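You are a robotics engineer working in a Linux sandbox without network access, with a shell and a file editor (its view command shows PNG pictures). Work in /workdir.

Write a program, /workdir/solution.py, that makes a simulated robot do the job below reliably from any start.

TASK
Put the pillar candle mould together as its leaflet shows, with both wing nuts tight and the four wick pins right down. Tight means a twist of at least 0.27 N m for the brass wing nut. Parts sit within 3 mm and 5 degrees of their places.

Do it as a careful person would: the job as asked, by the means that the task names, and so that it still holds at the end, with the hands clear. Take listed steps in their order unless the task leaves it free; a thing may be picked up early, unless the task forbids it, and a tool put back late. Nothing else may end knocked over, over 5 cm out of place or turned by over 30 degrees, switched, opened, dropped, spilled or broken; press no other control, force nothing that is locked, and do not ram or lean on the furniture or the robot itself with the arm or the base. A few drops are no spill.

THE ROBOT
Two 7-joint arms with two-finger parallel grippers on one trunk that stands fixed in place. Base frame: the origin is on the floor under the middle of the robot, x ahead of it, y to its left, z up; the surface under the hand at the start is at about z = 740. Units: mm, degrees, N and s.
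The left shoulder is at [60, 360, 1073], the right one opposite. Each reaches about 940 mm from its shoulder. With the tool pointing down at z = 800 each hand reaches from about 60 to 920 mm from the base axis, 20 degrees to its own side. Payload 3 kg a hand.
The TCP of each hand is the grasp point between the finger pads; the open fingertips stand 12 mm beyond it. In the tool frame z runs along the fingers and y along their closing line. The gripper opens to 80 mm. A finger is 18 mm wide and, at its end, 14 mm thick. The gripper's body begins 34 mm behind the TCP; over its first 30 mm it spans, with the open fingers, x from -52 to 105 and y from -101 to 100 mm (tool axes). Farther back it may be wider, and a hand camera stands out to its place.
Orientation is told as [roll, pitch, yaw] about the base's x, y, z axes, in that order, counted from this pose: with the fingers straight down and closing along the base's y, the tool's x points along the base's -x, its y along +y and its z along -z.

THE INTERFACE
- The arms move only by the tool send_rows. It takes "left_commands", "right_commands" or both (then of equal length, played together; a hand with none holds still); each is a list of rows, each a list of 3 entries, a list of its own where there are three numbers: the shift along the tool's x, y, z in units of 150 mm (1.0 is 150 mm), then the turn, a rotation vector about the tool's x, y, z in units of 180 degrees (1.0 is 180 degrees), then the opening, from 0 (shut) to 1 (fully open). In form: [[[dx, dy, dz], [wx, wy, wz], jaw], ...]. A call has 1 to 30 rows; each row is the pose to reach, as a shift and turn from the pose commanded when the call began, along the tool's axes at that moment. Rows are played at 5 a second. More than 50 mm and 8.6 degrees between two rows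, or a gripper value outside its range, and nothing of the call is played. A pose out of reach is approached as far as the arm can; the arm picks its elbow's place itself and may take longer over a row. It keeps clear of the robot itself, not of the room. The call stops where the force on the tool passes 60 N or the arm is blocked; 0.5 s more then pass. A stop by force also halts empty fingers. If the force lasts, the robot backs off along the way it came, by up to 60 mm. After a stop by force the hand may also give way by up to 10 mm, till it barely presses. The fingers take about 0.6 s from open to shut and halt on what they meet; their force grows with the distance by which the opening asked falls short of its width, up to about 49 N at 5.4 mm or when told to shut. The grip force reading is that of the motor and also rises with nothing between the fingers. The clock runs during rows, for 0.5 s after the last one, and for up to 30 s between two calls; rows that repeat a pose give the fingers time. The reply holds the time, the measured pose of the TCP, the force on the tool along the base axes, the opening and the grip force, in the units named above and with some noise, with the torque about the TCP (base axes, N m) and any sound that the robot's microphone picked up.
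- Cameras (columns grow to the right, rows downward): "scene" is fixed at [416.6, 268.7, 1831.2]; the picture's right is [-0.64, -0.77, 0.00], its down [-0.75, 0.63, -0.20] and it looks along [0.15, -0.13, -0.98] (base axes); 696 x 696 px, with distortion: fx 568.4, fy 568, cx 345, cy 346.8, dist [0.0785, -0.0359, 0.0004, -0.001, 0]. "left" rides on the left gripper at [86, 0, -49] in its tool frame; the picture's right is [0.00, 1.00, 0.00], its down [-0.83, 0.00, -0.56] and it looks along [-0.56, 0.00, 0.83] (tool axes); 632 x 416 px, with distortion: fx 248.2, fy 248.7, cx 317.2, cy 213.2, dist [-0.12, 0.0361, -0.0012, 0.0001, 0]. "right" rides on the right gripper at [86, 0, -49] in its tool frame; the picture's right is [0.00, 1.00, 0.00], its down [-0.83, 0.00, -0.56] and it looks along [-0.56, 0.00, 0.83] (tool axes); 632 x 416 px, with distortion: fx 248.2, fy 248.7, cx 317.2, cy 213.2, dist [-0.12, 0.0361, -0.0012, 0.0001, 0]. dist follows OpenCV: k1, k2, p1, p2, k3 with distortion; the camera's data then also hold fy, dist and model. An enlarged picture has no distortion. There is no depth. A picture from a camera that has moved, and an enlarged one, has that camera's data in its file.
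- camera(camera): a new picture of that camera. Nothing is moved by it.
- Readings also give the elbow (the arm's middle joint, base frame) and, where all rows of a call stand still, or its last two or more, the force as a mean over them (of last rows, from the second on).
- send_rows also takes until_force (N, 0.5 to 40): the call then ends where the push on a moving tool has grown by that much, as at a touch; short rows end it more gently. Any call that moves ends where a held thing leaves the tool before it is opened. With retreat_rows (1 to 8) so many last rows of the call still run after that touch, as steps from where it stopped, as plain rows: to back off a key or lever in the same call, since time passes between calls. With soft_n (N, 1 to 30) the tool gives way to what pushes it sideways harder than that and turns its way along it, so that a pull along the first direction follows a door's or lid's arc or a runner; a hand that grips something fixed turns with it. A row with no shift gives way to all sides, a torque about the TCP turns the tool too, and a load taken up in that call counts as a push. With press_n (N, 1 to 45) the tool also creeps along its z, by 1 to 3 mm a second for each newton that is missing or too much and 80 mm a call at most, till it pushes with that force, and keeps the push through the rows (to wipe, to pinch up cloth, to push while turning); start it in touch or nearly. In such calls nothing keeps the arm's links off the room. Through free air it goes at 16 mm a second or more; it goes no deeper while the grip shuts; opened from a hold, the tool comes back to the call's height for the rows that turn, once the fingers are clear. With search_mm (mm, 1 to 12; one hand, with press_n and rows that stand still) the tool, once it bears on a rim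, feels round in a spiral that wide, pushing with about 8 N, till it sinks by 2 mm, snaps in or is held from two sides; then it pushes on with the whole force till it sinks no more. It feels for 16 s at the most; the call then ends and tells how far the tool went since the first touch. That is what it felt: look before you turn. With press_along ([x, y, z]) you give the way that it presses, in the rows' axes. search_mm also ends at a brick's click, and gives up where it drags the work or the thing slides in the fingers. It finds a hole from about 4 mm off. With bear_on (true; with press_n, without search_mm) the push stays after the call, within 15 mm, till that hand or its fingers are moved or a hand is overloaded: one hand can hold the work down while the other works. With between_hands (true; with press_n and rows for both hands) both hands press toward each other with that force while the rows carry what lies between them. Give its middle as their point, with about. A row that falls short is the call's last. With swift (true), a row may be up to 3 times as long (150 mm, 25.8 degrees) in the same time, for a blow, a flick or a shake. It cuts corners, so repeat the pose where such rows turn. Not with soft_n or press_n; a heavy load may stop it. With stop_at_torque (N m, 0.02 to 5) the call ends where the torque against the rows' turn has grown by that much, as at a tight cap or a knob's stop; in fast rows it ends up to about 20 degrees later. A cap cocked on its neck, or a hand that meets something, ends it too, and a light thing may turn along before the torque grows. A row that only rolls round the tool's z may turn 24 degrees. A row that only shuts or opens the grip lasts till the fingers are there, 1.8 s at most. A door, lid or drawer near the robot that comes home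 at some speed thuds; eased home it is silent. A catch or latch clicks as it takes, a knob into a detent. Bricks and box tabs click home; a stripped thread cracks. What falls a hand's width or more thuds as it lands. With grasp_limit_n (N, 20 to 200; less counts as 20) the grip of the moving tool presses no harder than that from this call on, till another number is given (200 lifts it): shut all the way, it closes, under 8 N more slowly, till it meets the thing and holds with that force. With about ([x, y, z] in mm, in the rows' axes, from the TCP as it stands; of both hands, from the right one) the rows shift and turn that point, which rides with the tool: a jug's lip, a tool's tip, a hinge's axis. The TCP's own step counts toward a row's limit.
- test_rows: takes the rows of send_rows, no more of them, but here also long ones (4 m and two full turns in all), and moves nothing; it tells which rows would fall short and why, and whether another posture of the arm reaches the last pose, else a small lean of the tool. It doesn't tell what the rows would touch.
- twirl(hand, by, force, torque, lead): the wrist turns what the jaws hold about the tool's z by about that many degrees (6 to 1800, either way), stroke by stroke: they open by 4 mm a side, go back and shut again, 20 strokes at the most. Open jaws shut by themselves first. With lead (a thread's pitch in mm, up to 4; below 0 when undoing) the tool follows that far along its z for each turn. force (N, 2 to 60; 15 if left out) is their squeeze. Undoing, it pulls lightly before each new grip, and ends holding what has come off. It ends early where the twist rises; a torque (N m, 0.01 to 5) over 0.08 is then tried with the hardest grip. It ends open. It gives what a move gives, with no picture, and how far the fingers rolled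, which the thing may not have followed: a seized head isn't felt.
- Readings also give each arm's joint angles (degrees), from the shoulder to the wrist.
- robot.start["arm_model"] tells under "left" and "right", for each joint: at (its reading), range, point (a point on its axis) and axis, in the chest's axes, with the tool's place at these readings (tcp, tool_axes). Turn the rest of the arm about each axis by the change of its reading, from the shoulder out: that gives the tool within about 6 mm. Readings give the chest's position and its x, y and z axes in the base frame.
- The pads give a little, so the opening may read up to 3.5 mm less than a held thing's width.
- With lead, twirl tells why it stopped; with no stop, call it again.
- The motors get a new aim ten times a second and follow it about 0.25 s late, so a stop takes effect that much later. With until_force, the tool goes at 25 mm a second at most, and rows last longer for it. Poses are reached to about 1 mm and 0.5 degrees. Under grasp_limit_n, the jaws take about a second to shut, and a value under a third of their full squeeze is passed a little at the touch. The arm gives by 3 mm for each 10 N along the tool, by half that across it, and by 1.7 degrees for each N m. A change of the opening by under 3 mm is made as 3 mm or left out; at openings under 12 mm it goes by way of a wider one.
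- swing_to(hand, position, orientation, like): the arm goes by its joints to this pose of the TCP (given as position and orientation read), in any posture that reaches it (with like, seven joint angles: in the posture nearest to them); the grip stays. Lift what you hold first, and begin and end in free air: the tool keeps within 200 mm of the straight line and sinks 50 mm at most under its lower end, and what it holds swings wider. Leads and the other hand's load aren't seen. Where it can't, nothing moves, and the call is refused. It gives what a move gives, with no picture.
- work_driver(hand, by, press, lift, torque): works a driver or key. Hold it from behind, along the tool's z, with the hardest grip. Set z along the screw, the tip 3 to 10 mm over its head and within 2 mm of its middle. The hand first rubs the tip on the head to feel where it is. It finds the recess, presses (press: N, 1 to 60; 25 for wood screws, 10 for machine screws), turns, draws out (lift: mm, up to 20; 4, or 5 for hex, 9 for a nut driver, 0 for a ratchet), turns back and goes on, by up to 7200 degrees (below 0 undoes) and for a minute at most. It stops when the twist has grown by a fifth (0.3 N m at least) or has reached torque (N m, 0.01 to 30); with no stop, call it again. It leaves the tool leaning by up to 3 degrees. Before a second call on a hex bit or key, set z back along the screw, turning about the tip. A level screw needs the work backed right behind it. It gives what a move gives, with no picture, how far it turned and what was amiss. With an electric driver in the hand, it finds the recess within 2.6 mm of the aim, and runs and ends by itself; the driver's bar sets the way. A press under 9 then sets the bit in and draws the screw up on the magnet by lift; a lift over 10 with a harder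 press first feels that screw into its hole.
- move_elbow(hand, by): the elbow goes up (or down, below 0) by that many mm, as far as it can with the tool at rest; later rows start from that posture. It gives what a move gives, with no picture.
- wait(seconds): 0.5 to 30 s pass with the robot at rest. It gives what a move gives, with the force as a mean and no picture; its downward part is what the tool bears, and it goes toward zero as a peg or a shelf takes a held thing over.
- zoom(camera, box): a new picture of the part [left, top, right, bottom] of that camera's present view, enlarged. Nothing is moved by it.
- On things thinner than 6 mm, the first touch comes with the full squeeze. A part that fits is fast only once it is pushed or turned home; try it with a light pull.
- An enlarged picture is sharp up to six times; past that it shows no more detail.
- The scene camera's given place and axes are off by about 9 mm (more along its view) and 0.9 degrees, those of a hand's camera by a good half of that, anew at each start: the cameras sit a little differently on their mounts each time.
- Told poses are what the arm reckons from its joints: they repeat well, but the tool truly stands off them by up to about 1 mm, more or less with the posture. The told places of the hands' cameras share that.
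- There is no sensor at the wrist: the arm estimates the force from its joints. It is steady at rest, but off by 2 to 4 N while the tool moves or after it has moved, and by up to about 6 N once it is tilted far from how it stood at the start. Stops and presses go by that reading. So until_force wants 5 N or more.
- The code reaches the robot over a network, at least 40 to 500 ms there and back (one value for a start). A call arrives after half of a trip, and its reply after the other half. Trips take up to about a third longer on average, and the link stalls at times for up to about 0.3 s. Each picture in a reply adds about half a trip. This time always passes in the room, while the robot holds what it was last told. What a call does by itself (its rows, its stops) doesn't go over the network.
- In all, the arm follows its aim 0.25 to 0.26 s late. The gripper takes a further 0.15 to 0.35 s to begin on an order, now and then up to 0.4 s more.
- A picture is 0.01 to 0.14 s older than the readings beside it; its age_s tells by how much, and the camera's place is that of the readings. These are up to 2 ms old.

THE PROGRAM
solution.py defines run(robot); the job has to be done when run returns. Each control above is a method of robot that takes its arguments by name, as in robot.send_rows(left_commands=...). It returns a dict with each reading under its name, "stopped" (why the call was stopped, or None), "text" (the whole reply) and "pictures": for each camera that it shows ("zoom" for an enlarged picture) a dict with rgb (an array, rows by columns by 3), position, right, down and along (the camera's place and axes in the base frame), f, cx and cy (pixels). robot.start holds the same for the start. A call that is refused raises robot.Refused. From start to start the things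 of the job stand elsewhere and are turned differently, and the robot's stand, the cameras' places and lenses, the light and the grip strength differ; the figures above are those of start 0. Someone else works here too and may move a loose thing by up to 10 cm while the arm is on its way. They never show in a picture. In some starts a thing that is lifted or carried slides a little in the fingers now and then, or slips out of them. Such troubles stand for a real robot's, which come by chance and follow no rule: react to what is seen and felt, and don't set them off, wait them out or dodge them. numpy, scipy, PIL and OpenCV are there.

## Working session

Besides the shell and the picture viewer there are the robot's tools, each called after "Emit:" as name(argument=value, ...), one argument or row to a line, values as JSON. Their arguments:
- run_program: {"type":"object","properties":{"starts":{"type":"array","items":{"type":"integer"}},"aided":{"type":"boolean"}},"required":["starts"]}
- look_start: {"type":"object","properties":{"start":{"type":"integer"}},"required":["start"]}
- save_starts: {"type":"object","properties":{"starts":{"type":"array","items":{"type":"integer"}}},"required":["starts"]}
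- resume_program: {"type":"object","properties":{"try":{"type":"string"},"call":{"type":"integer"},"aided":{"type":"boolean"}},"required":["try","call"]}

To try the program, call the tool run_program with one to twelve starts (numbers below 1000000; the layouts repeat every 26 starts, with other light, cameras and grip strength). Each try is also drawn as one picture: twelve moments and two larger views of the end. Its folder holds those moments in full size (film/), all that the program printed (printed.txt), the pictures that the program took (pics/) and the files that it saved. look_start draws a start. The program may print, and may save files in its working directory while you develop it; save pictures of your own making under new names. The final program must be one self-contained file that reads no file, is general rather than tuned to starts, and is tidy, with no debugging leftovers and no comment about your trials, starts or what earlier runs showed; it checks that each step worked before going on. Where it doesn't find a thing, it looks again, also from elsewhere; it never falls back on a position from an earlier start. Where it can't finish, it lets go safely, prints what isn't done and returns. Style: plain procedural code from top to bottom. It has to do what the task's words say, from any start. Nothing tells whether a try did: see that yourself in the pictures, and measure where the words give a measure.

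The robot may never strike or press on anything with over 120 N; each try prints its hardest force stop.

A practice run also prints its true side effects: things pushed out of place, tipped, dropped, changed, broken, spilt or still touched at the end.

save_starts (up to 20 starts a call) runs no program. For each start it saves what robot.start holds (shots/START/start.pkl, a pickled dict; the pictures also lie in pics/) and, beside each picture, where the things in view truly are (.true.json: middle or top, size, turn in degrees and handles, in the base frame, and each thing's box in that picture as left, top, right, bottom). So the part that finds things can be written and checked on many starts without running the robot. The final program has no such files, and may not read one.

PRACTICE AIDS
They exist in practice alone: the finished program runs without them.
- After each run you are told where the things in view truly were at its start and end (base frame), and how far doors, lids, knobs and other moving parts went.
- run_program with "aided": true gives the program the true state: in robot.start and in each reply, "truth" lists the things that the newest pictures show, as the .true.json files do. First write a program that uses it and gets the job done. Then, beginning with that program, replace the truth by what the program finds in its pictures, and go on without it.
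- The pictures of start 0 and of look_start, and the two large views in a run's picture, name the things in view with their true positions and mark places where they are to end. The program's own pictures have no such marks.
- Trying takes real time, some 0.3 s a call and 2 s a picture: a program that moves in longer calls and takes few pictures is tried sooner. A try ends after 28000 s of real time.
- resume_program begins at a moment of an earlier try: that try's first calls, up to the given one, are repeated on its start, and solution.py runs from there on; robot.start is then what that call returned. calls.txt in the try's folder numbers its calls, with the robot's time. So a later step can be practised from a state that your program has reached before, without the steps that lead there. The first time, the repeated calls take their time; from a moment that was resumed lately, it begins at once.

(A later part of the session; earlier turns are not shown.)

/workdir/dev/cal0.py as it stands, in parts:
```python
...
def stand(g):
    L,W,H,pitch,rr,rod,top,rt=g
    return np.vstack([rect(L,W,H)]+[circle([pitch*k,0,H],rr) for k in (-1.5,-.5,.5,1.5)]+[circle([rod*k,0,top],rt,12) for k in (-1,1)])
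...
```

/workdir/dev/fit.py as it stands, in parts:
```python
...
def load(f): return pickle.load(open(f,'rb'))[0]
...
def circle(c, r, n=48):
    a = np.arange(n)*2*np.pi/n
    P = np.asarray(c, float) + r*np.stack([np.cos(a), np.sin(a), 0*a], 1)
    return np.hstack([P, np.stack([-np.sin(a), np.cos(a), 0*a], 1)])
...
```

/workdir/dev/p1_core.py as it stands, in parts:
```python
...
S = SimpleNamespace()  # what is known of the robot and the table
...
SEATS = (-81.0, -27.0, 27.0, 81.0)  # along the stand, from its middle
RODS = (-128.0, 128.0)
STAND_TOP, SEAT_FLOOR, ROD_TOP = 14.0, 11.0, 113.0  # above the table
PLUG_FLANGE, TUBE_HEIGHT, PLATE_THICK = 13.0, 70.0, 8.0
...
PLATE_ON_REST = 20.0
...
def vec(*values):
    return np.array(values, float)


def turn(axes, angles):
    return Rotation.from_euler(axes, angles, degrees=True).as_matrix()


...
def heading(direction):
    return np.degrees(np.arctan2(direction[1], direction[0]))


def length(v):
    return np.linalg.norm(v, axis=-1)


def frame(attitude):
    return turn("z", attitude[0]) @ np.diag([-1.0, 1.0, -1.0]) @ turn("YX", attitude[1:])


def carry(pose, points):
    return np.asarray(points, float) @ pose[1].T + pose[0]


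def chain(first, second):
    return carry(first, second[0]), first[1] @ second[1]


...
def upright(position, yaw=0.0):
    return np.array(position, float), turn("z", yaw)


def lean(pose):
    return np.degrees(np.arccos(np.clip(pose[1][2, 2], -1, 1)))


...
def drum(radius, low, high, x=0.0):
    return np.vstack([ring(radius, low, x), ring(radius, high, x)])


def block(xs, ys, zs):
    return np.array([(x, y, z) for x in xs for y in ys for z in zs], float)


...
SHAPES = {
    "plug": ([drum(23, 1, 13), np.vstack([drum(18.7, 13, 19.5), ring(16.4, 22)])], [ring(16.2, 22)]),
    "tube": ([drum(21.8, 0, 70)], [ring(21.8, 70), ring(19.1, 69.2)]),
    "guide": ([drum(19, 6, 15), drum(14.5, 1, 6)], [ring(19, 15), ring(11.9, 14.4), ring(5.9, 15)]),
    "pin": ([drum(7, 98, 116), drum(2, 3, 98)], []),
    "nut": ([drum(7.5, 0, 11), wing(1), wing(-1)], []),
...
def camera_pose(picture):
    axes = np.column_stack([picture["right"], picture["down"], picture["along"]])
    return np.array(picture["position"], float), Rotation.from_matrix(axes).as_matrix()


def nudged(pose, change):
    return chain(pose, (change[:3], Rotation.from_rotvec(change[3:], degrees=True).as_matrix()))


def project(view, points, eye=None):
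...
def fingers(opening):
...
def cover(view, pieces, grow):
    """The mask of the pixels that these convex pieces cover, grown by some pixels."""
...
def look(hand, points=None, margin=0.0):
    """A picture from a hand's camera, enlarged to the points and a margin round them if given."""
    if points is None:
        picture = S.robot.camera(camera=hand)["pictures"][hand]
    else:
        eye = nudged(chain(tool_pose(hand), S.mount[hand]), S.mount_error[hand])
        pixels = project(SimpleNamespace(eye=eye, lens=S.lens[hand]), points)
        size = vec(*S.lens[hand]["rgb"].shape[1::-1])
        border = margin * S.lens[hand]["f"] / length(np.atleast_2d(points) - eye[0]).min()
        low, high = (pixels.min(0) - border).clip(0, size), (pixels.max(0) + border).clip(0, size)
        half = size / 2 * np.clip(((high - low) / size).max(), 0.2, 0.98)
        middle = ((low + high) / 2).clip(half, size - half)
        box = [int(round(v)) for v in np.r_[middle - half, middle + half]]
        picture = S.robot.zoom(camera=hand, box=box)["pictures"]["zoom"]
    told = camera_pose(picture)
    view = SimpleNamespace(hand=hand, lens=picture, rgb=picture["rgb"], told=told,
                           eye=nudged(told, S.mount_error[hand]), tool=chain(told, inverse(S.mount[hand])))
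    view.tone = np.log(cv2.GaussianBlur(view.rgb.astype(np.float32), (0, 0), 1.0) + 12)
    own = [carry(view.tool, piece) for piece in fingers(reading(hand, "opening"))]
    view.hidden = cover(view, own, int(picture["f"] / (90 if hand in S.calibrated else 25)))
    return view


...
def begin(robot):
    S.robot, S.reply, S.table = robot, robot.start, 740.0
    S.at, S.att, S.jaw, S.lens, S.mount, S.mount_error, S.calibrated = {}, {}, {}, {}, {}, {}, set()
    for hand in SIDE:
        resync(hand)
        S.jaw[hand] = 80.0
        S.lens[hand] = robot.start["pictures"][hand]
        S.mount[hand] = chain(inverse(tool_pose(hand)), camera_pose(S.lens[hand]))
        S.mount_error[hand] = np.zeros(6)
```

View /workdir/dev/m.png

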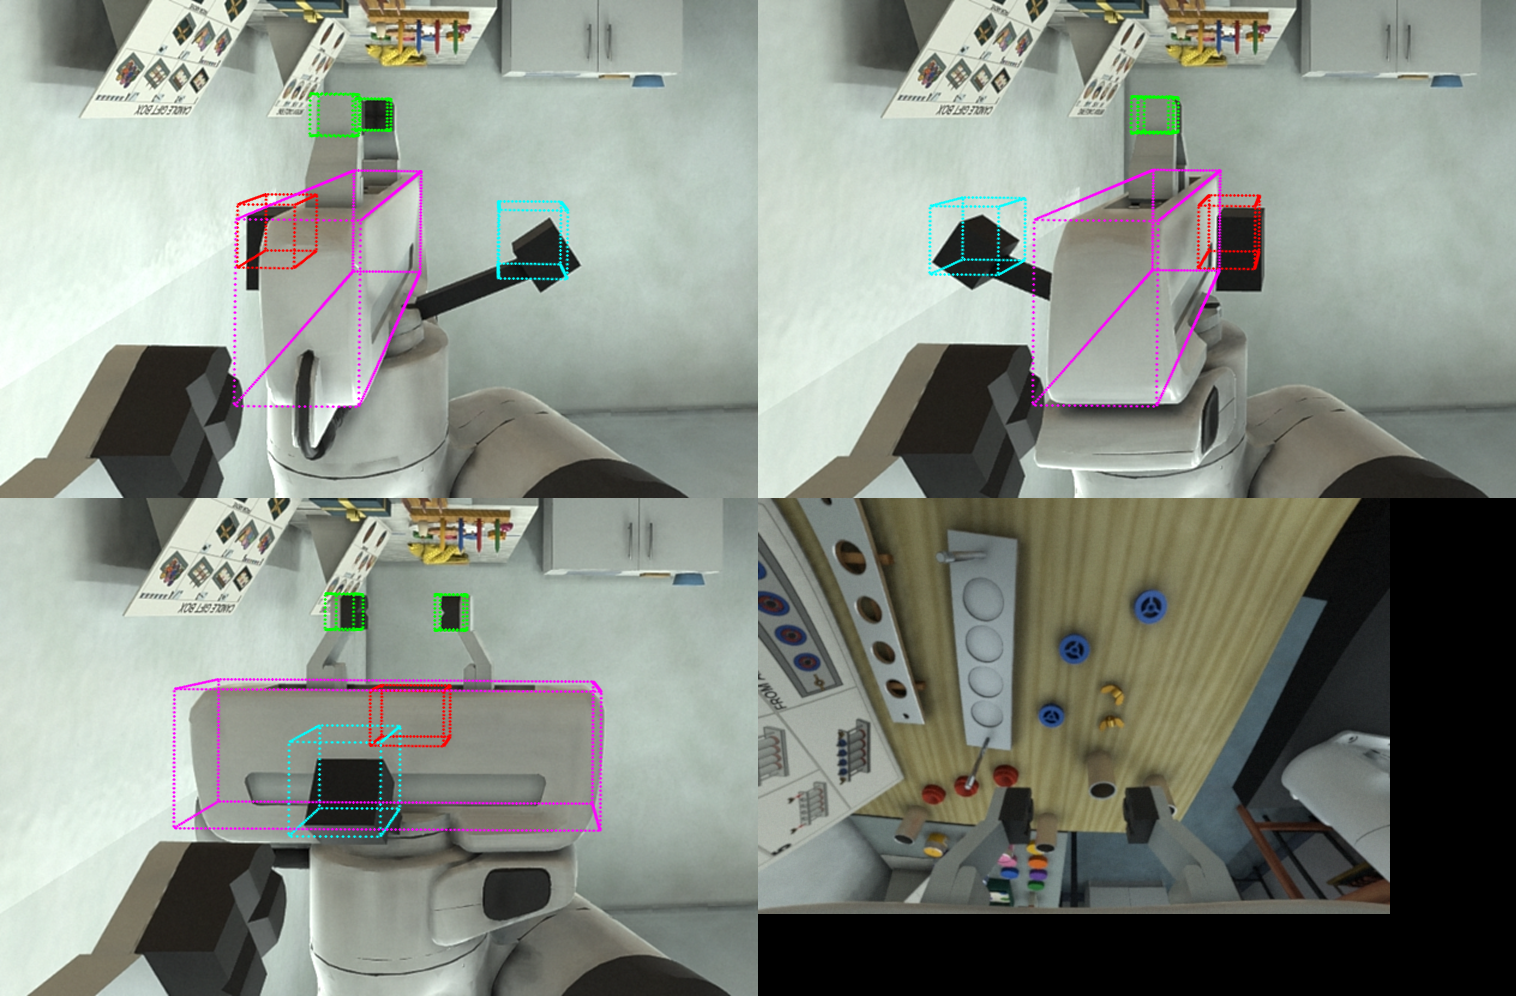

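```bash
cd /workdir/dev; ls ../runs/008_start26/pics | tr '\n' ' '; cat > off.py <<'EOF'
import pickle, glob, json, numpy as np, cv2
from types import SimpleNamespace
np.set_printoptions(suppress=True, linewidth=200, precision=2)
for f in sorted(glob.glob('/workdir/dev/p[0-9]_*.py')): exec(open(f).read())
def loadv(f):
    v = SimpleNamespace(**pickle.load(open(f,'rb')))
    v.tone = np.log(cv2.GaussianBlur(v.rgb.astype(np.float32), (0, 0), 1.0) + 12)
    return v
def show(ims, cols=2, scale=1.0, out='/workdir/dev/m.png'):
    ims=[np.dstack([m]*3) if m.ndim==2 else m for m in ims]
    ims=[cv2.resize(np.uint8(np.clip(np.nan_to_num(m),0,255)),None,fx=scale,fy=scale,interpolation=cv2.INTER_AREA if scale<1 else cv2.INTER_CUBIC) for m in ims]
    w=max(m.shape[1] for m in ims); h=max(m.shape[0] for m in ims)
    W=np.zeros((h*((len(ims)+cols-1)//cols),w*cols,3),np.uint8)
    for i,m in enumerate(ims): W[i//cols*h:i//cols*h+m.shape[0], i%cols*w:i%cols*w+m.shape[1]]=m
    cv2.imwrite(out,W[...,::-1])
def truth(s):
    T={}
    for t in json.load(open(f'/workdir/shots/{s%26}/pics/000_scene.true.json'))['things']:
        T.setdefault(t['name'].split()[-1],[]).append(t)
    return T
EOF
python3 -c "
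from off import *
show([loadv(f'../runs/008_start{s}/o{k}.pkl').rgb for s,k in [(26,0),(26,2),(26,3),(12,0),(12,2),(12,3),(10,1),(10,2),(10,3)]],3,0.8)"
```

```text
000_left.json 000_left.png 000_right.json 000_right.png 000_scene.json 000_scene.png 003_left.json 003_left.png 006_left.json 006_left.png 008_left.json 008_left.png 010_left.json 010_left.png 013_left.json 013_left.png 015_left.json 015_left.png 018_left.json 018_left.png 020_left.json 020_left.png 
```

View /workdir/dev/m.png

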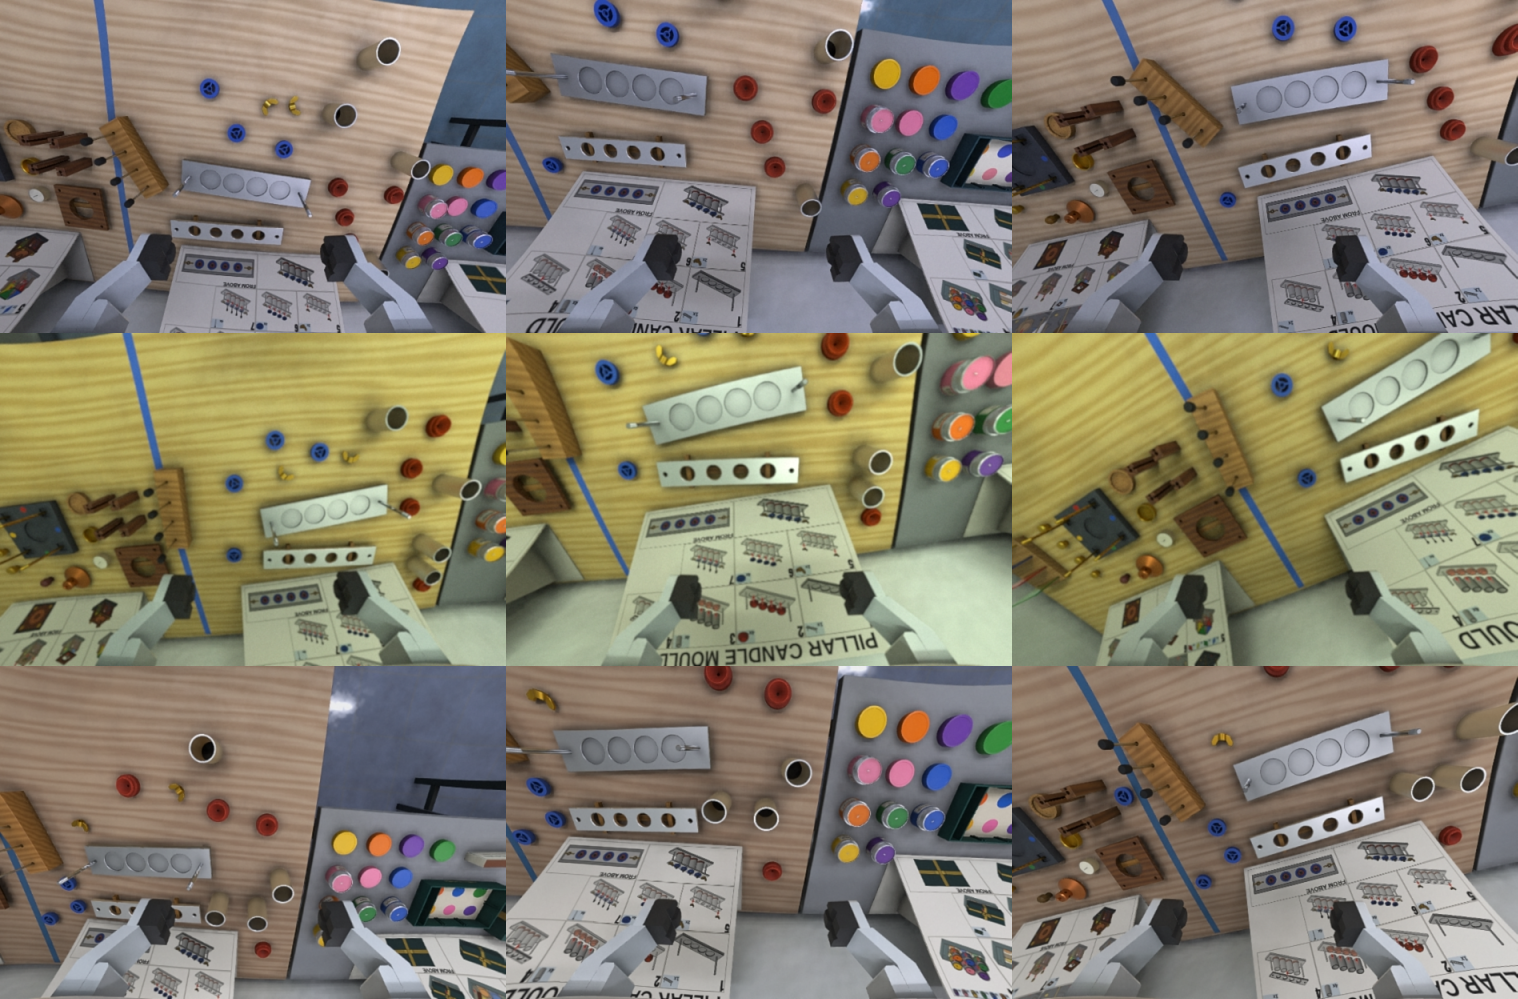

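```bash
cd /workdir/dev; cat > p2_vision.py <<'EOF'


# ---------------------------------------------------------------- fitting shapes to pictures

def outline(view, shape, pose, blockers):
    """Points on the shape's visible edges, in its own frame, and the edges' normals in the picture."""
    solids, marks = shape
    hidden = view.hidden | cover(view, blockers, 3)
    inner = cover(view, [carry(pose, solid) for solid in solids], -2)
    points, normals = [], []
    for number, piece in enumerate(solids + marks):
        corners = project(view, carry(pose, piece)).clip(-5000, 5000)
        order = cv2.convexHull(np.float32(corners), returnPoints=False).ravel()
        order = np.r_[order, order[0]]
        way = np.r_[0, np.cumsum(length(np.diff(corners[order], axis=0)))]
        stops = np.linspace(0, way[-1], int(np.clip(way[-1] / 6, 14, 140)), endpoint=False) + 1
        here, ahead = (np.column_stack([np.interp(stops + d, way, c) for c in piece[order].T]) for d in (0, 0.5))
        pixels = project(view, carry(pose, here))
        along = project(view, carry(pose, ahead)) - pixels
        keep = (pixels > 4).all(1) & (pixels < vec(*hidden.shape[::-1]) - 5).all(1) & (length(along) > 1e-6)
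        u, v = np.int32(pixels[keep].round()).T
        keep[keep] = ~(hidden[v, u] | (inner[v, u] & (number < len(solids))))
        points.append(here[keep])
        normals.append(along[keep, ::-1] * (1, -1) / length(along[keep])[:, None])
    return np.vstack(points), np.vstack(normals)


def sample(image, pixels):
    pixels = np.float32(pixels)
    return cv2.remap(image, pixels[..., 0], pixels[..., 1], cv2.INTER_LINEAR, borderMode=cv2.BORDER_REPLICATE)


def contrast(image, pixels, normals):
    """The strength of an edge across these normals, relative to the brightness there."""
    one, other = sample(image, pixels + 0.7 * normals), sample(image, pixels - 0.7 * normals)
    return length(one - other) / (length(one + other) / 2 + 60)


def best_shift(view, pixels, normals, reach):
    """The shift of an outline, within reach, that lays it best on the picture's edges."""
    step = max(reach / 16, 1.0)
    image = cv2.GaussianBlur(view.soft, (0, 0), 0.6 * step)
    shifts = np.mgrid[-16:17, -16:17].reshape(2, -1).T * step
    shifts = shifts[length(shifts) <= reach]
    votes = np.sqrt(contrast(image, pixels + shifts[:, None], normals * step)).mean(1)
    return shifts[np.argmax(votes * (1 - 0.08 * (length(shifts) / reach) ** 2))]


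def nearest_edges(view, pixels, normals, reach):
    """Where the picture has an edge across each outline point, and whether it has one."""
    steps = np.arange(-reach - 0.5, reach + 0.6, 0.5)
    line = pixels[:, None] + steps[:, None] * normals[:, None]
    along = (normals[:, ::-1] * (1, -1))[:, None]
    strength = sum(contrast(view.soft, line + k * along, normals[:, None]) for k in (-1.5, 0, 1.5)) / 3
    before, middle, after = strength[:, :-2], strength[:, 1:-1], strength[:, 2:]
    peaks = middle * (middle >= before) * (middle > after) * np.exp(-0.7 * (steps[1:-1] / reach) ** 2)
    best = np.arange(len(pixels)), peaks.argmax(1)
    bend = np.minimum(before[best] - 2 * middle[best] + after[best], -1e-9)
    offset = steps[1:-1][best[1]] + np.clip(0.25 * (before[best] - after[best]) / bend, -0.5, 0.5)
    return pixels + offset[:, None] * normals, peaks[best] > 0.02


def misfit(match, pose, eye=None):
    view, points, normals, edges = match
    return ((project(view, carry(pose, points), eye) - edges) * normals).sum(1)


def soften(errors, scale):
    return np.sign(errors) * scale * np.sqrt(np.log1p((errors / scale) ** 2))


def fit(views, shape, guess, spread, reach=0.0, blockers=(), axes=np.eye(3)):
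    """Fits a shape's pose to the edges in some pictures.

    spread says how far the guess may be off along and about the axes, reach how far to search first.
    Returns the pose, the share of the outline that lies on edges, and the matched edges.
    """
    def posed(change):
        change = change * spread
        return guess[0] + axes @ change[:3], Rotation.from_rotvec(axes @ change[3:], degrees=True).as_matrix() @ guess[1]

    change, spread = np.zeros(6), np.array(spread, float)
    for window in [0] * bool(reach) + [9, 6, 4, 2.5, 2.5]:
        matches, total = [], 0
        for view in views:
            points, normals = outline(view, shape, posed(change), blockers)
            if len(points) < 10:
                continue
            pixels, total = project(view, carry(posed(change), points)), total + len(points)
            if window:
                edges, found = nearest_edges(view, pixels, normals, window)
            else:
                scale = view.lens["f"] / (carry(guess, points.mean(0)) - view.eye[0]).dot(view.eye[1][:, 2])
                edges, found = pixels + best_shift(view, pixels, normals, max(reach * scale, 2)), slice(None)
            matches.append((view, points[found], normals[found], edges[found]))
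        if total < 10:
            return guess, 0.0, []

        def errors(trial):
            misfits = np.concatenate([misfit(match, posed(trial)) for match in matches])
            return np.r_[soften(misfits, max(window / 4, 0.7) if window else 20) * np.sqrt(100 / total), trial]
        change = least_squares(errors, change, method="lm", x_scale="jac", max_nfev=120).x
    pose = posed(change)
    return pose, sum((abs(misfit(match, pose)) < 1.3).sum() for match in matches) / total, matches


# ---------------------------------------------------------------- searching the table

CELL = 2.0
GRID = np.stack(np.meshgrid(np.arange(250, 1060, CELL), np.arange(-400, 760, CELL), indexing="ij"), -1)


def from_above(view, height):
    """The picture laid out on a level plane above the table, as log colours, and where it is seen."""
    points = np.dstack([GRID, np.full(GRID.shape[:2], S.table + height)])
    pixels = project(view, points.reshape(-1, 3)).reshape(GRID.shape)
    inside = (pixels > 1).all(2) & (pixels < vec(*view.hidden.shape[::-1]) - 2).all(2)
    inside &= (points - view.eye[0]) @ view.eye[1][:, 2] > 40
    steep = length(GRID - view.eye[0][:2]) < 1.25 * (view.eye[0][2] - S.table - height)
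    return np.log(sample(view.soft, pixels) + 12), inside & steep & (sample(np.float32(view.hidden), pixels) == 0)


def hues(view, tone):
    """How much redder, bluer and brighter than the table top these log colours are."""
    r, g, b = np.moveaxis(tone - S.wood[view.hand], -1, 0)
    return r - g, b - (r + g) / 2, (r + g + b) / 3


def ramp(values, low, high):
    return np.float32(np.clip((values - low) / (high - low), 0, 1))


def learn_wood(view):
    tone, seen = from_above(view, 0)
    S.wood[view.hand] = np.median(tone[seen & (GRID[..., 0] < 750) & (abs(GRID[..., 1] - 150) < 300)], axis=0)


def find_bar(view, kind):
    """The best place for the stand or the plate in a picture, as (score, pose)."""
    half, top = ((148, 37), STAND_TOP) if kind == "stand" else ((142, 26), PLATE_ON_REST)
    tone, seen = from_above(view, top)
    red, blue, bright = hues(view, tone)
    grey = cv2.resize(np.where(seen, ramp(blue - red, 0.12, 0.28) * ramp(bright, -0.7, -0.4), 0.5), None,
                      fx=0.5, fy=0.5, interpolation=cv2.INTER_AREA)
    best = 0.0, None
    for yaw in range(-180, 0, 2):
        u, v = abs(np.mgrid[-42:43, -42:43].transpose(1, 2, 0) * 2 * CELL @ turn("z", yaw)[:2, :2]).transpose(2, 0, 1)
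        body = (u < half[0]) & (v < half[1])
        holes = (np.hypot(np.minimum(abs(u - SEATS[2]), abs(u - SEATS[3])), v) < 13) & (kind == "plate")
        ends, sides = (u < half[0] + 16) & (v < half[1]) & ~body, (u < half[0]) & (v < half[1] + 14) & ~body
        parts = (body & ~holes, 1.0), (ends, -0.3), (sides, -0.7), (holes, -0.5)
        kernel = sum(weight * part / max(part.sum(), 1) for part, weight in parts)
        score = cv2.filter2D(grey, -1, np.float32(kernel))
        i, j = np.unravel_index(score.argmax(), score.shape)
        if score[i, j] > best[0]:
            base = S.table + (0 if kind == "stand" else PLATE_ON_REST - PLATE_THICK)
            best = float(score[i, j]), upright([*(GRID[2 * i, 2 * j] + CELL / 2), base], yaw)
    return best


def rods(stand):
    return [carry(stand, drum(4, STAND_TOP, ROD_TOP - 9, x)) for x in RODS]


def solve_mount(hand, matches, stand, stand_spread):
    """Finds how a camera truly sits on its hand, from the stand's edges in several pictures."""
    def errors(x):
        pose = chain(stand, upright(x[6:9], x[9]))
        misfits = [soften(misfit(m, pose, nudged(m[0].told, x[:6])), 0.8) * np.sqrt(30 / len(m[1])) for m in matches]
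        return np.r_[np.concatenate(misfits), x[:6] / vec(5, 5, 8, 0.6, 0.6, 0.6) / 2, x[6:] / stand_spread / 2]
    x = least_squares(errors, np.zeros(10), x_scale="jac").x
    S.mount_error[hand] = x[:6]
    return chain(stand, upright(x[6:9], x[9]))
EOF
python3 - <<'EOF'
s=open('p1_core.py').read()
s=s.replace("view.tone = np.log(cv2.GaussianBlur(view.rgb.astype(np.float32), (0, 0), 1.0) + 12)","view.soft = cv2.GaussianBlur(np.float32(view.rgb), (0, 0), 0.8)")
s=s.replace("""    S.at, S.att, S.jaw, S.lens, S.mount, S.mount_error, S.calibrated = {}, {}, {}, {}, {}, {}, set()
""","""    S.at, S.att, S.jaw, S.lens, S.mount, S.mount_error, S.wood = ({} for _ in range(7))
    S.calibrated = set()
""")
open('p1_core.py','w').write(s)
s=open('off.py').read()
s=s.replace("v.tone = np.log(cv2.GaussianBlur(v.rgb.astype(np.float32), (0, 0), 1.0) + 12)","v.soft = cv2.GaussianBlur(np.float32(v.rgb), (0, 0), 0.8)")
s+='''
def overlay(view, shape, pose, blockers=(), im=None, col=(255,0,255)):
    if im is None: im=view.rgb.copy()
    pts,n=outline(view,shape,pose,blockers)
    if len(pts):
        for u,v in project(view,carry(pose,pts)): cv2.circle(im,(int(u*16),int(v*16)),10,col,-1,cv2.LINE_AA,4)
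    return im
def setup(s):
    S.table=740.; S.wood={}; S.mount_error={'left':np.zeros(6)}
    V=[loadv(f'/workdir/runs/008_start{s}/{n}.pkl') for n in ['o0','o1','o2','o3','o4','c0','c1','c2']]
    learn_wood(V[0]); sc,st=find_bar(V[0],'stand'); M=[]; Q=[]
    for v in V:
        p,q,m=fit([v],SHAPES['stand'],st,(10,10,10,.7,.7,3),25,rods(st)); Q.append(round(q,2))
        if q>0.5: M+=m
    st=solve_mount('left',M,st,vec(30,30,30,5)); S.table=st[0][2]; S.stand=st
    for v in V: v.eye=nudged(v.told,S.mount_error['left'])
    return V,sc,Q
'''
open('off.py','w').write(s)
EOF
cat > t1.py <<'EOF'
from off import *
import time
ims=[]
for s in (26,10,12,14,3,6):
    t=time.time(); V,sc,Q=setup(s); T=truth(s)['stand'][0]
    print(s,round(sc,2),Q,S.stand[0],round(heading(S.stand[1][:,0]),1),T['centre'][:2],T['foot_top_z'][0],T['yaw'],S.mount_error['left'],find_bar(V[5],'plate')[0],round(time.time()-t,1))
    acc=0;n=0
    for v in V[1:5]:
        tone,seen=from_above(v,0); w=seen/(1+(length(GRID-v.eye[0][:2])/100)**8); acc=acc+tone*w[...,None]; n=n+w
    tone=acc/(n[...,None]+1e-12); red,blue,br=hues(V[0],tone)
    if s in (10,12,14): ims+=[(np.exp(tone)-12)[::-1,::-1],(128+blue*200)[::-1,::-1],(128+red*200)[::-1,::-1]]
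show(ims,3,0.9)
EOF
python3 t1.py
```

```text
26 0.92 [np.float64(1.0), np.float64(0.96), np.float64(1.0), np.float64(1.0), np.float64(0.99), np.float64(0.99), np.float64(1.0), np.float64(0.99)] [668.91 134.25 741.56] -99.4 [670.0, 136.0] 740.0 -99.0 [ 2.78 -1.35 -6.12 -0.03  0.24 -0.03] 0.6981476545333862 1.0
10 0.85 [np.float64(1.0), np.float64(0.94), np.float64(1.0), np.float64(1.0), np.float64(1.0), np.float64(1.0), np.float64(0.93), np.float64(0.99)] [667.47 142.91 749.28] -90.1 [667.0, 142.0] 747.0 -90.0 [ 4.68 -1.18 -7.04  0.21  0.23 -0.7 ] 0.5974847078323364 1.1
12 0.74 [np.float64(0.99), np.float64(1.0), np.float64(1.0), np.float64(0.99), np.float64(0.88), np.float64(0.99), np.float64(0.99), np.float64(0.91)] [644.   311.47 746.83] -79.3 [644.0, 312.0] 745.0 -79.0 [ -4.54  -4.73 -10.62   0.71   0.12   0.89] 0.3927101492881775 1.0
14 0.88 [np.float64(1.0), np.float64(0.99), np.float64(1.0), np.float64(0.99), np.float64(0.97), np.float64(1.0), np.float64(0.99), np.float64(0.99)] [671.63 189.64 733.91] -93.6 [672.0, 190.0] 731.0 -94.0 [-1.62  1.15 -3.97  0.23 -0.87 -0.11] 0.8166391849517822 1.0
3 0.85 [np.float64(0.99), np.float64(1.0), np.float64(0.99), np.float64(1.0), np.float64(0.95), np.float64(1.0), np.float64(1.0), np.float64(1.0)] [684.85 177.71 732.48] -97.3 [685.0, 178.0] 730.0 -97.0 [ 1.65  1.61  3.05  0.11 -0.13 -0.23] 0.7401216626167297 1.0
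6 0.88 [np.float64(1.0), np.float64(0.99), np.float64(0.99), np.float64(1.0), np.float64(0.98), np.float64(0.98), np.float64(1.0), np.float64(0.93)] [616.08 131.71 735.86] -89.5 [615.0, 132.0] 732.0 -90.0 [ 0.58  1.57 -6.03 -0.27  0.06  0.49] 0.7082284092903137 0.9
```

View /workdir/dev/m.png

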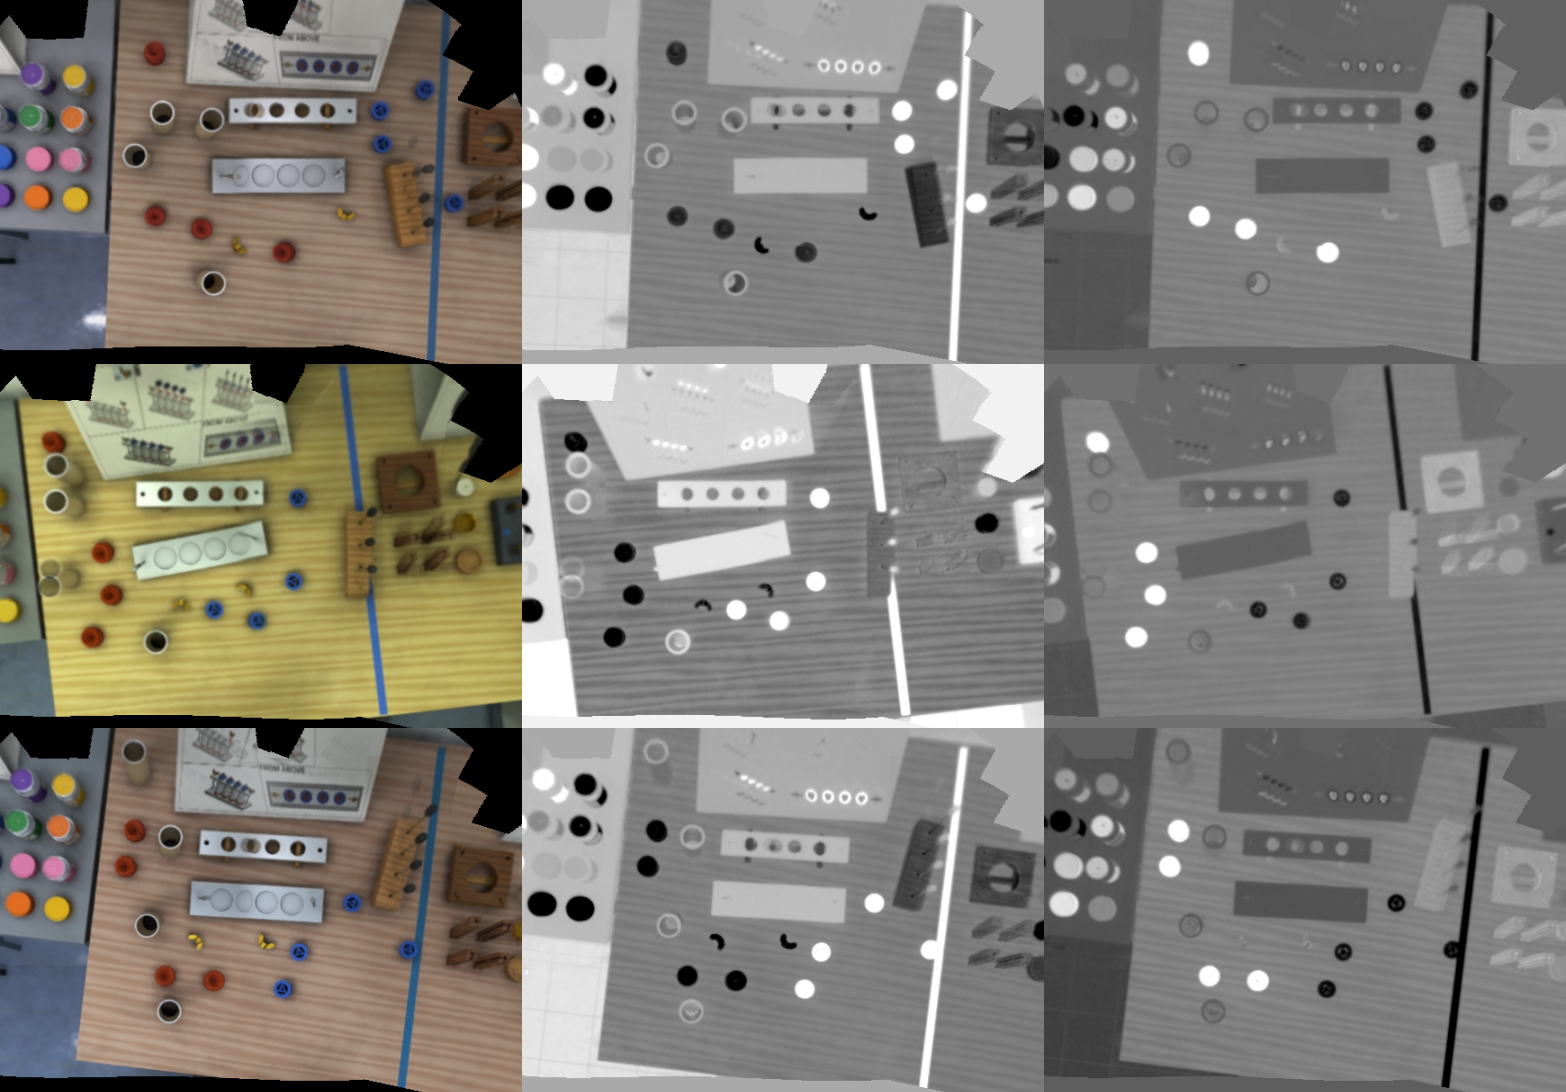

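```bash
cd /workdir/dev
cat > t2.py <<'EOF'
from off import *
ims=[]
for s in (10,26,3):
    V,sc,Q=setup(s); S.table=truth(s)['stand'][0]['foot_top_z'][0]+0.5
    H=np.arange(-30,150,3); C=[]
    for h in H:
        T,W=zip(*[from_above(v,h) for v in V[:5]]); T=np.array(T); W=np.array(W,np.float32)[...,None]
        T=T-np.array([cv2.GaussianBlur(t,(0,0),8) for t in T])*0.7
        n=W.sum(0); m=(T*W).sum(0)/np.maximum(n,1); var=(abs(T-m)*W).sum(0).sum(-1)/np.maximum(n[...,0]-1,.1)
        C.append(cv2.blur(np.float32(np.where(n[...,0]>=2,var,1)),(7,7)))
    Z=H[np.argmin(C,0)]
    im=cv2.applyColorMap(np.uint8((Z+30)*255/180),cv2.COLORMAP_TURBO)[::-1,::-1,::-1].copy()
    for h in range(-30,150,10):
        c=cv2.applyColorMap(np.uint8([[(h+30)*255/180]]),cv2.COLORMAP_TURBO)[0,0,::-1].tolist()
        cv2.rectangle(im,((h+30)*3,385),((h+40)*3,405),c,-1); cv2.putText(im,str(h),((h+30)*3,400),0,.4,(255,255,255))
    ims.append(im)
    # leaflet
    for x0 in (0,):
        tone,seen=from_above(V[2],0); ims.append((np.exp(tone)-12)[::-1,::-1])
    guess={10:(858,120,-93),26:(860,122,-94),3:(862,150,-95)}[s]
    best=None
    for ln in (25,35,45):
        sh=([],[block((-210,210),(0,297),(0,))])
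        g=(vec(guess[0],guess[1],S.table),turn('z',guess[2])@turn('x',90-ln))
        p,q,m=fit(V[:5],sh,g,(20,20,1,8,8,4),40)
        print(s,ln,round(q,2),p[0],Rotation.from_matrix(p[1]).as_euler('xyz',degrees=True))
        if best is None or q>best[0]: best=(q,p)
    ims.append(overlay(V[2],sh,best[1]))
show(ims,3,0.8)
EOF
python3 t2.py
```

```text
10 25 0.95 [863.01 136.45 750.34] [ 61.51  -0.26 -92.78]
10 35 0.95 [862.96 136.46 750.41] [ 61.45  -0.26 -92.79]
10 45 0.73 [864.54 135.45 747.92] [ 47.05   1.17 -92.09]
26 25 0.96 [873.32 164.58 742.66] [ 61.32   0.12 -95.16]
26 35 0.97 [873.27 164.58 742.72] [ 61.28   0.11 -95.16]
26 45 0.75 [874.73 165.86 741.22] [ 46.9    1.38 -94.27]
3 25 0.93 [878.16 111.07 732.95] [ 61.25  -0.43 -95.03]
3 35 0.93 [878.12 111.08 733.01] [ 61.2   -0.43 -95.03]
3 45 0.7 [879.67 112.   730.78] [ 50.49   2.27 -93.36]
```

View /workdir/dev/m.png

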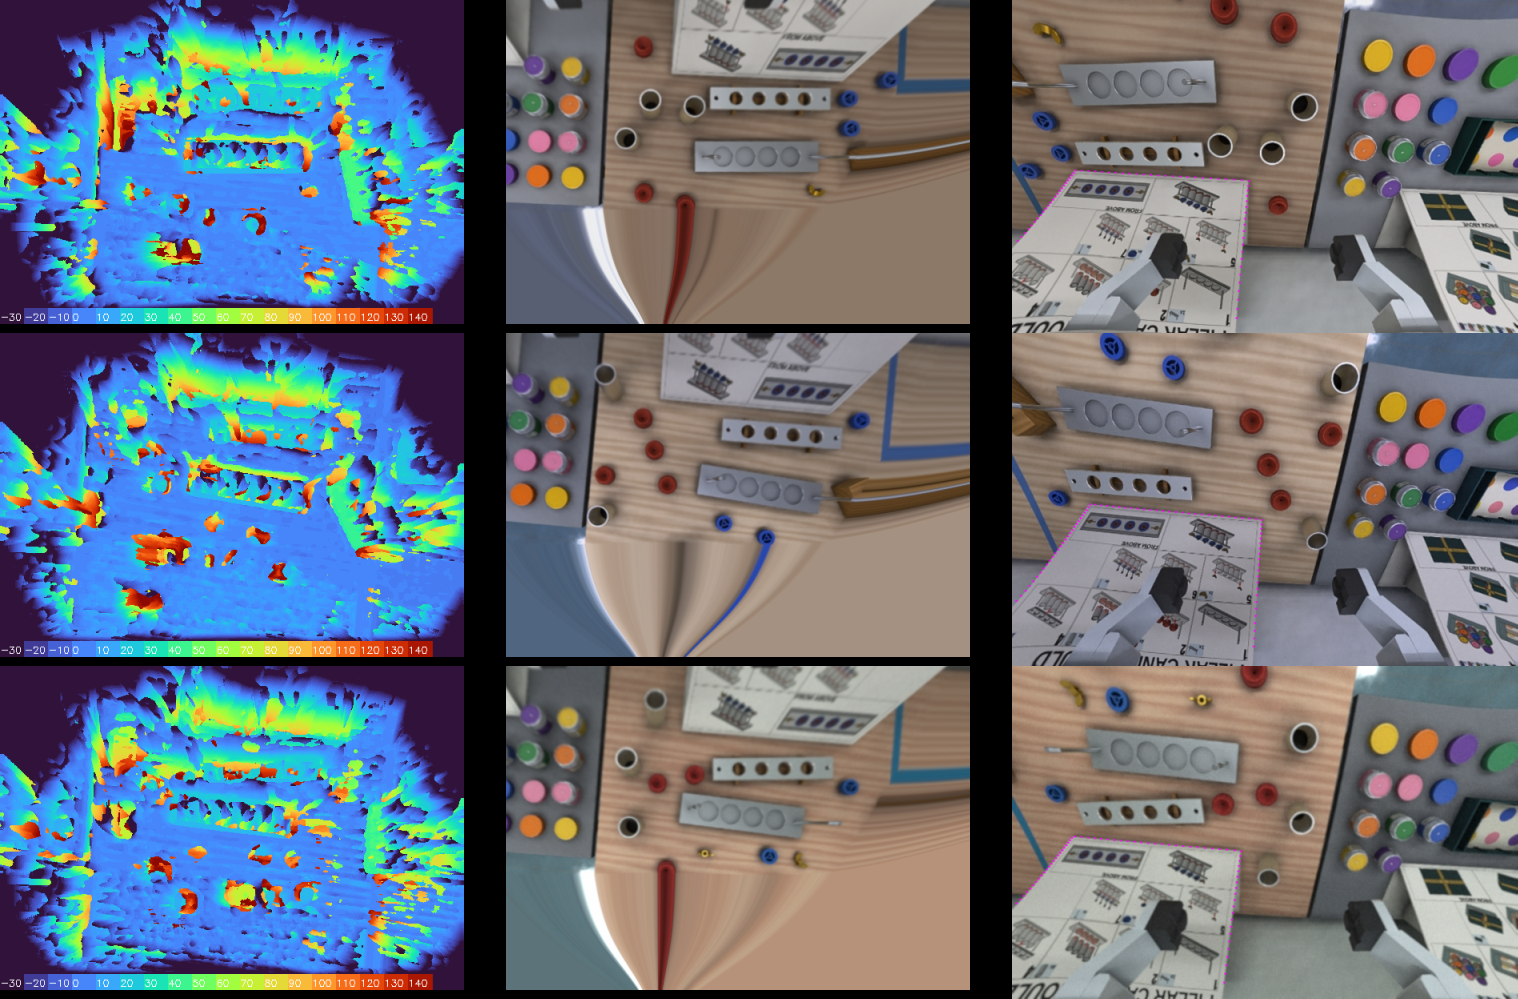

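```bash
cd /workdir/dev; cat >> off.py <<'EOF'
def oldview(f):
    pic,r=pickle.load(open(f,'rb')); told=camera_pose(pic); m=np.load('/workdir/dev/cal0.npy')[:6]
    o=r['left_orientation']; tool=(np.array(r['left_position']), turn('xyz',o)@frame((0,0,0)))
    v=SimpleNamespace(hand='left',lens=pic,rgb=pic['rgb'],told=told,eye=nudged(told,m),tool=tool)
    v.soft=cv2.GaussianBlur(np.float32(v.rgb),(0,0),0.8); v.hidden=cover(v,[carry(tool,p) for p in fingers(r['left_opening'])],4)
    return v
def tri(views,pix):
    return least_squares(lambda P: np.concatenate([project(v,P)[0]-p for v,p in zip(views,pix)]), [600,0,760.])
def shapefit(views, make, g0, poses, spread, iters=4):
    g=np.array(g0,float)
    for it in range(iters):
        poses=[fit(views,make(g),p,spread)[0] for p in poses]
        def cost(g):
            c=0
            for p in poses:
                for v in views:
                    pts,n=outline(v,make(g),p,()); px=project(v,carry(p,pts)); c+=np.sqrt(contrast(cv2.GaussianBlur(v.soft,(0,0),1.5 if it<2 else 0.6),px,n)).mean()
            return c
        best=cost(g)
        for st in (0.6,0.2):
            for i in range(len(g)):
                for sg in (1,-1):
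                    while True:
                        h=g.copy(); h[i]+=sg*st; c=cost(h)
                        if c<=best: break
                        g,best=h,c
    return g,poses
EOF
cat > t3.py <<'EOF'
from off import *
D='../runs/006_start0/'
V=[oldview(D+f'pinz{k}.pkl') for k in range(3)]
mk=lambda g:([block((-g[0],g[0]),(-g[1],g[1]),(0,g[2]))],[block((-g[0],g[0]),(-g[1],g[1]),(g[2],))])
p,q,_=fit(V,mk([90,24,45]),upright((603,-110,740),25),(8,8,1,0,0,4),15)
g,ps=shapefit(V,mk,[90,24,45],[p],(5,5,.1,0,0,3)); print('holder',g,ps[0][0],heading(ps[0][1][:,0]))
ims=[overlay(V[1],mk(g),ps[0])]
mk=lambda g:([np.vstack([drum(g[0],g[1]+g[3],116-g[3]),drum(g[0]-g[3],g[1],116)]),drum(g[2],50,g[1])],[])
ps=[fit(V,mk([7,98,2,1]),upright(c),(4,4,2,1.5,1.5,0),6)[0] for c in [(545,-138,745),(583,-120,745),(623,-100,745)]]
g,ps=shapefit(V,mk,[7,98,2,1],ps,(3,3,2,1.5,1.5,0)); print('pin',g,[(p[0],round(lean(p),1)) for p in ps])
for p in ps: overlay(V[1],mk(g),p,im=ims[0])
print('post',tri([V[0],V[1]],[(47,148),(279,335)]).x)
V=[oldview(D+f'nutz{k}.pkl') for k in range(3)]
def mk(g):
    rim=g[3:].reshape(-1,2)
    return ([drum(g[0],0,g[1])]+[np.array([(s*x,y,z) for x,z in rim for y in (-g[2],g[2])]) for s in (1,-1)],[])
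g0=np.r_[7.5,11,1.8,np.ravel([(7.0, 1.5), (14.0, 4.5), (20.5, 14.5), (18.0, 21.0), (14.0, 20.0), (7.0, 11.0)])]
ps=[]
for pix in ([(357,248),(103,222)]):
    v=V[0]; d=v.eye[1]@vec((pix[0]-v.lens['cx'])/v.lens['f'],(pix[1]-v.lens['cy'])/v.lens['f'],1); c=v.eye[0]+d*(747.5-v.eye[0][2])/d[2]
    R=[]
    for yaw in range(0,360,20):
        for ss in (-15,15):
            M=turn('z',yaw)@turn('x',90)@turn('z',ss)
            R.append(fit(V,mk(g0),(c-M@vec(0,0,5.5),M),(3,3,.5,5,5,10),4)[:2])
    p,q=max(R,key=lambda r:r[1]); ps.append(p); print(q)
g,ps=shapefit(V,mk,g0,ps,(2,2,1,5,5,5)); print('nut',g)
for p in ps:
    print(p[0],p[1][:,2],np.degrees(np.arcsin(p[1][2,0])),[carry(p,s)[:,2].min().round(1) for s in mk(g)[0]])
for v in V:
    im=overlay(v,mk(g),ps[0]); ims.append(overlay(v,mk(g),ps[1],im=im))
show(ims,2,1.1)
EOF
time python3 t3.py
```

```text
holder [89.4 24.6 43.2] [ 604.74 -108.2   736.  ] 24.88340367730021
pin [  6.4 100.6   1.8   0.4] [(array([ 544.81, -135.37,  744.21]), np.float64(1.5)), (array([ 584.95, -116.66,  744.46]), np.float64(1.9)), (array([625.1 , -98.37, 744.53]), np.float64(1.7))]
post [ 559.27 -243.91  815.08]
0.5218978102189781
0.420863309352518
nut [ 7.9 11.   1.8  7.8  1.3 13.8  4.1 19.5 13.7 17.6 20.4 12.2 19.6  7.4 11.8]
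[498.21 230.23 747.93] [-0.24  0.97 -0.  ] -0.5649673302665377 [np.float64(740.0), np.float64(745.9), np.float64(746.2)]
[488.47 179.58 747.72] [0.67 0.74 0.  ] -0.3506495898132028 [np.float64(739.8), np.float64(745.8), np.float64(746.0)]
real	0m18.974s
user	0m19.063s
sys	0m0.068s
```

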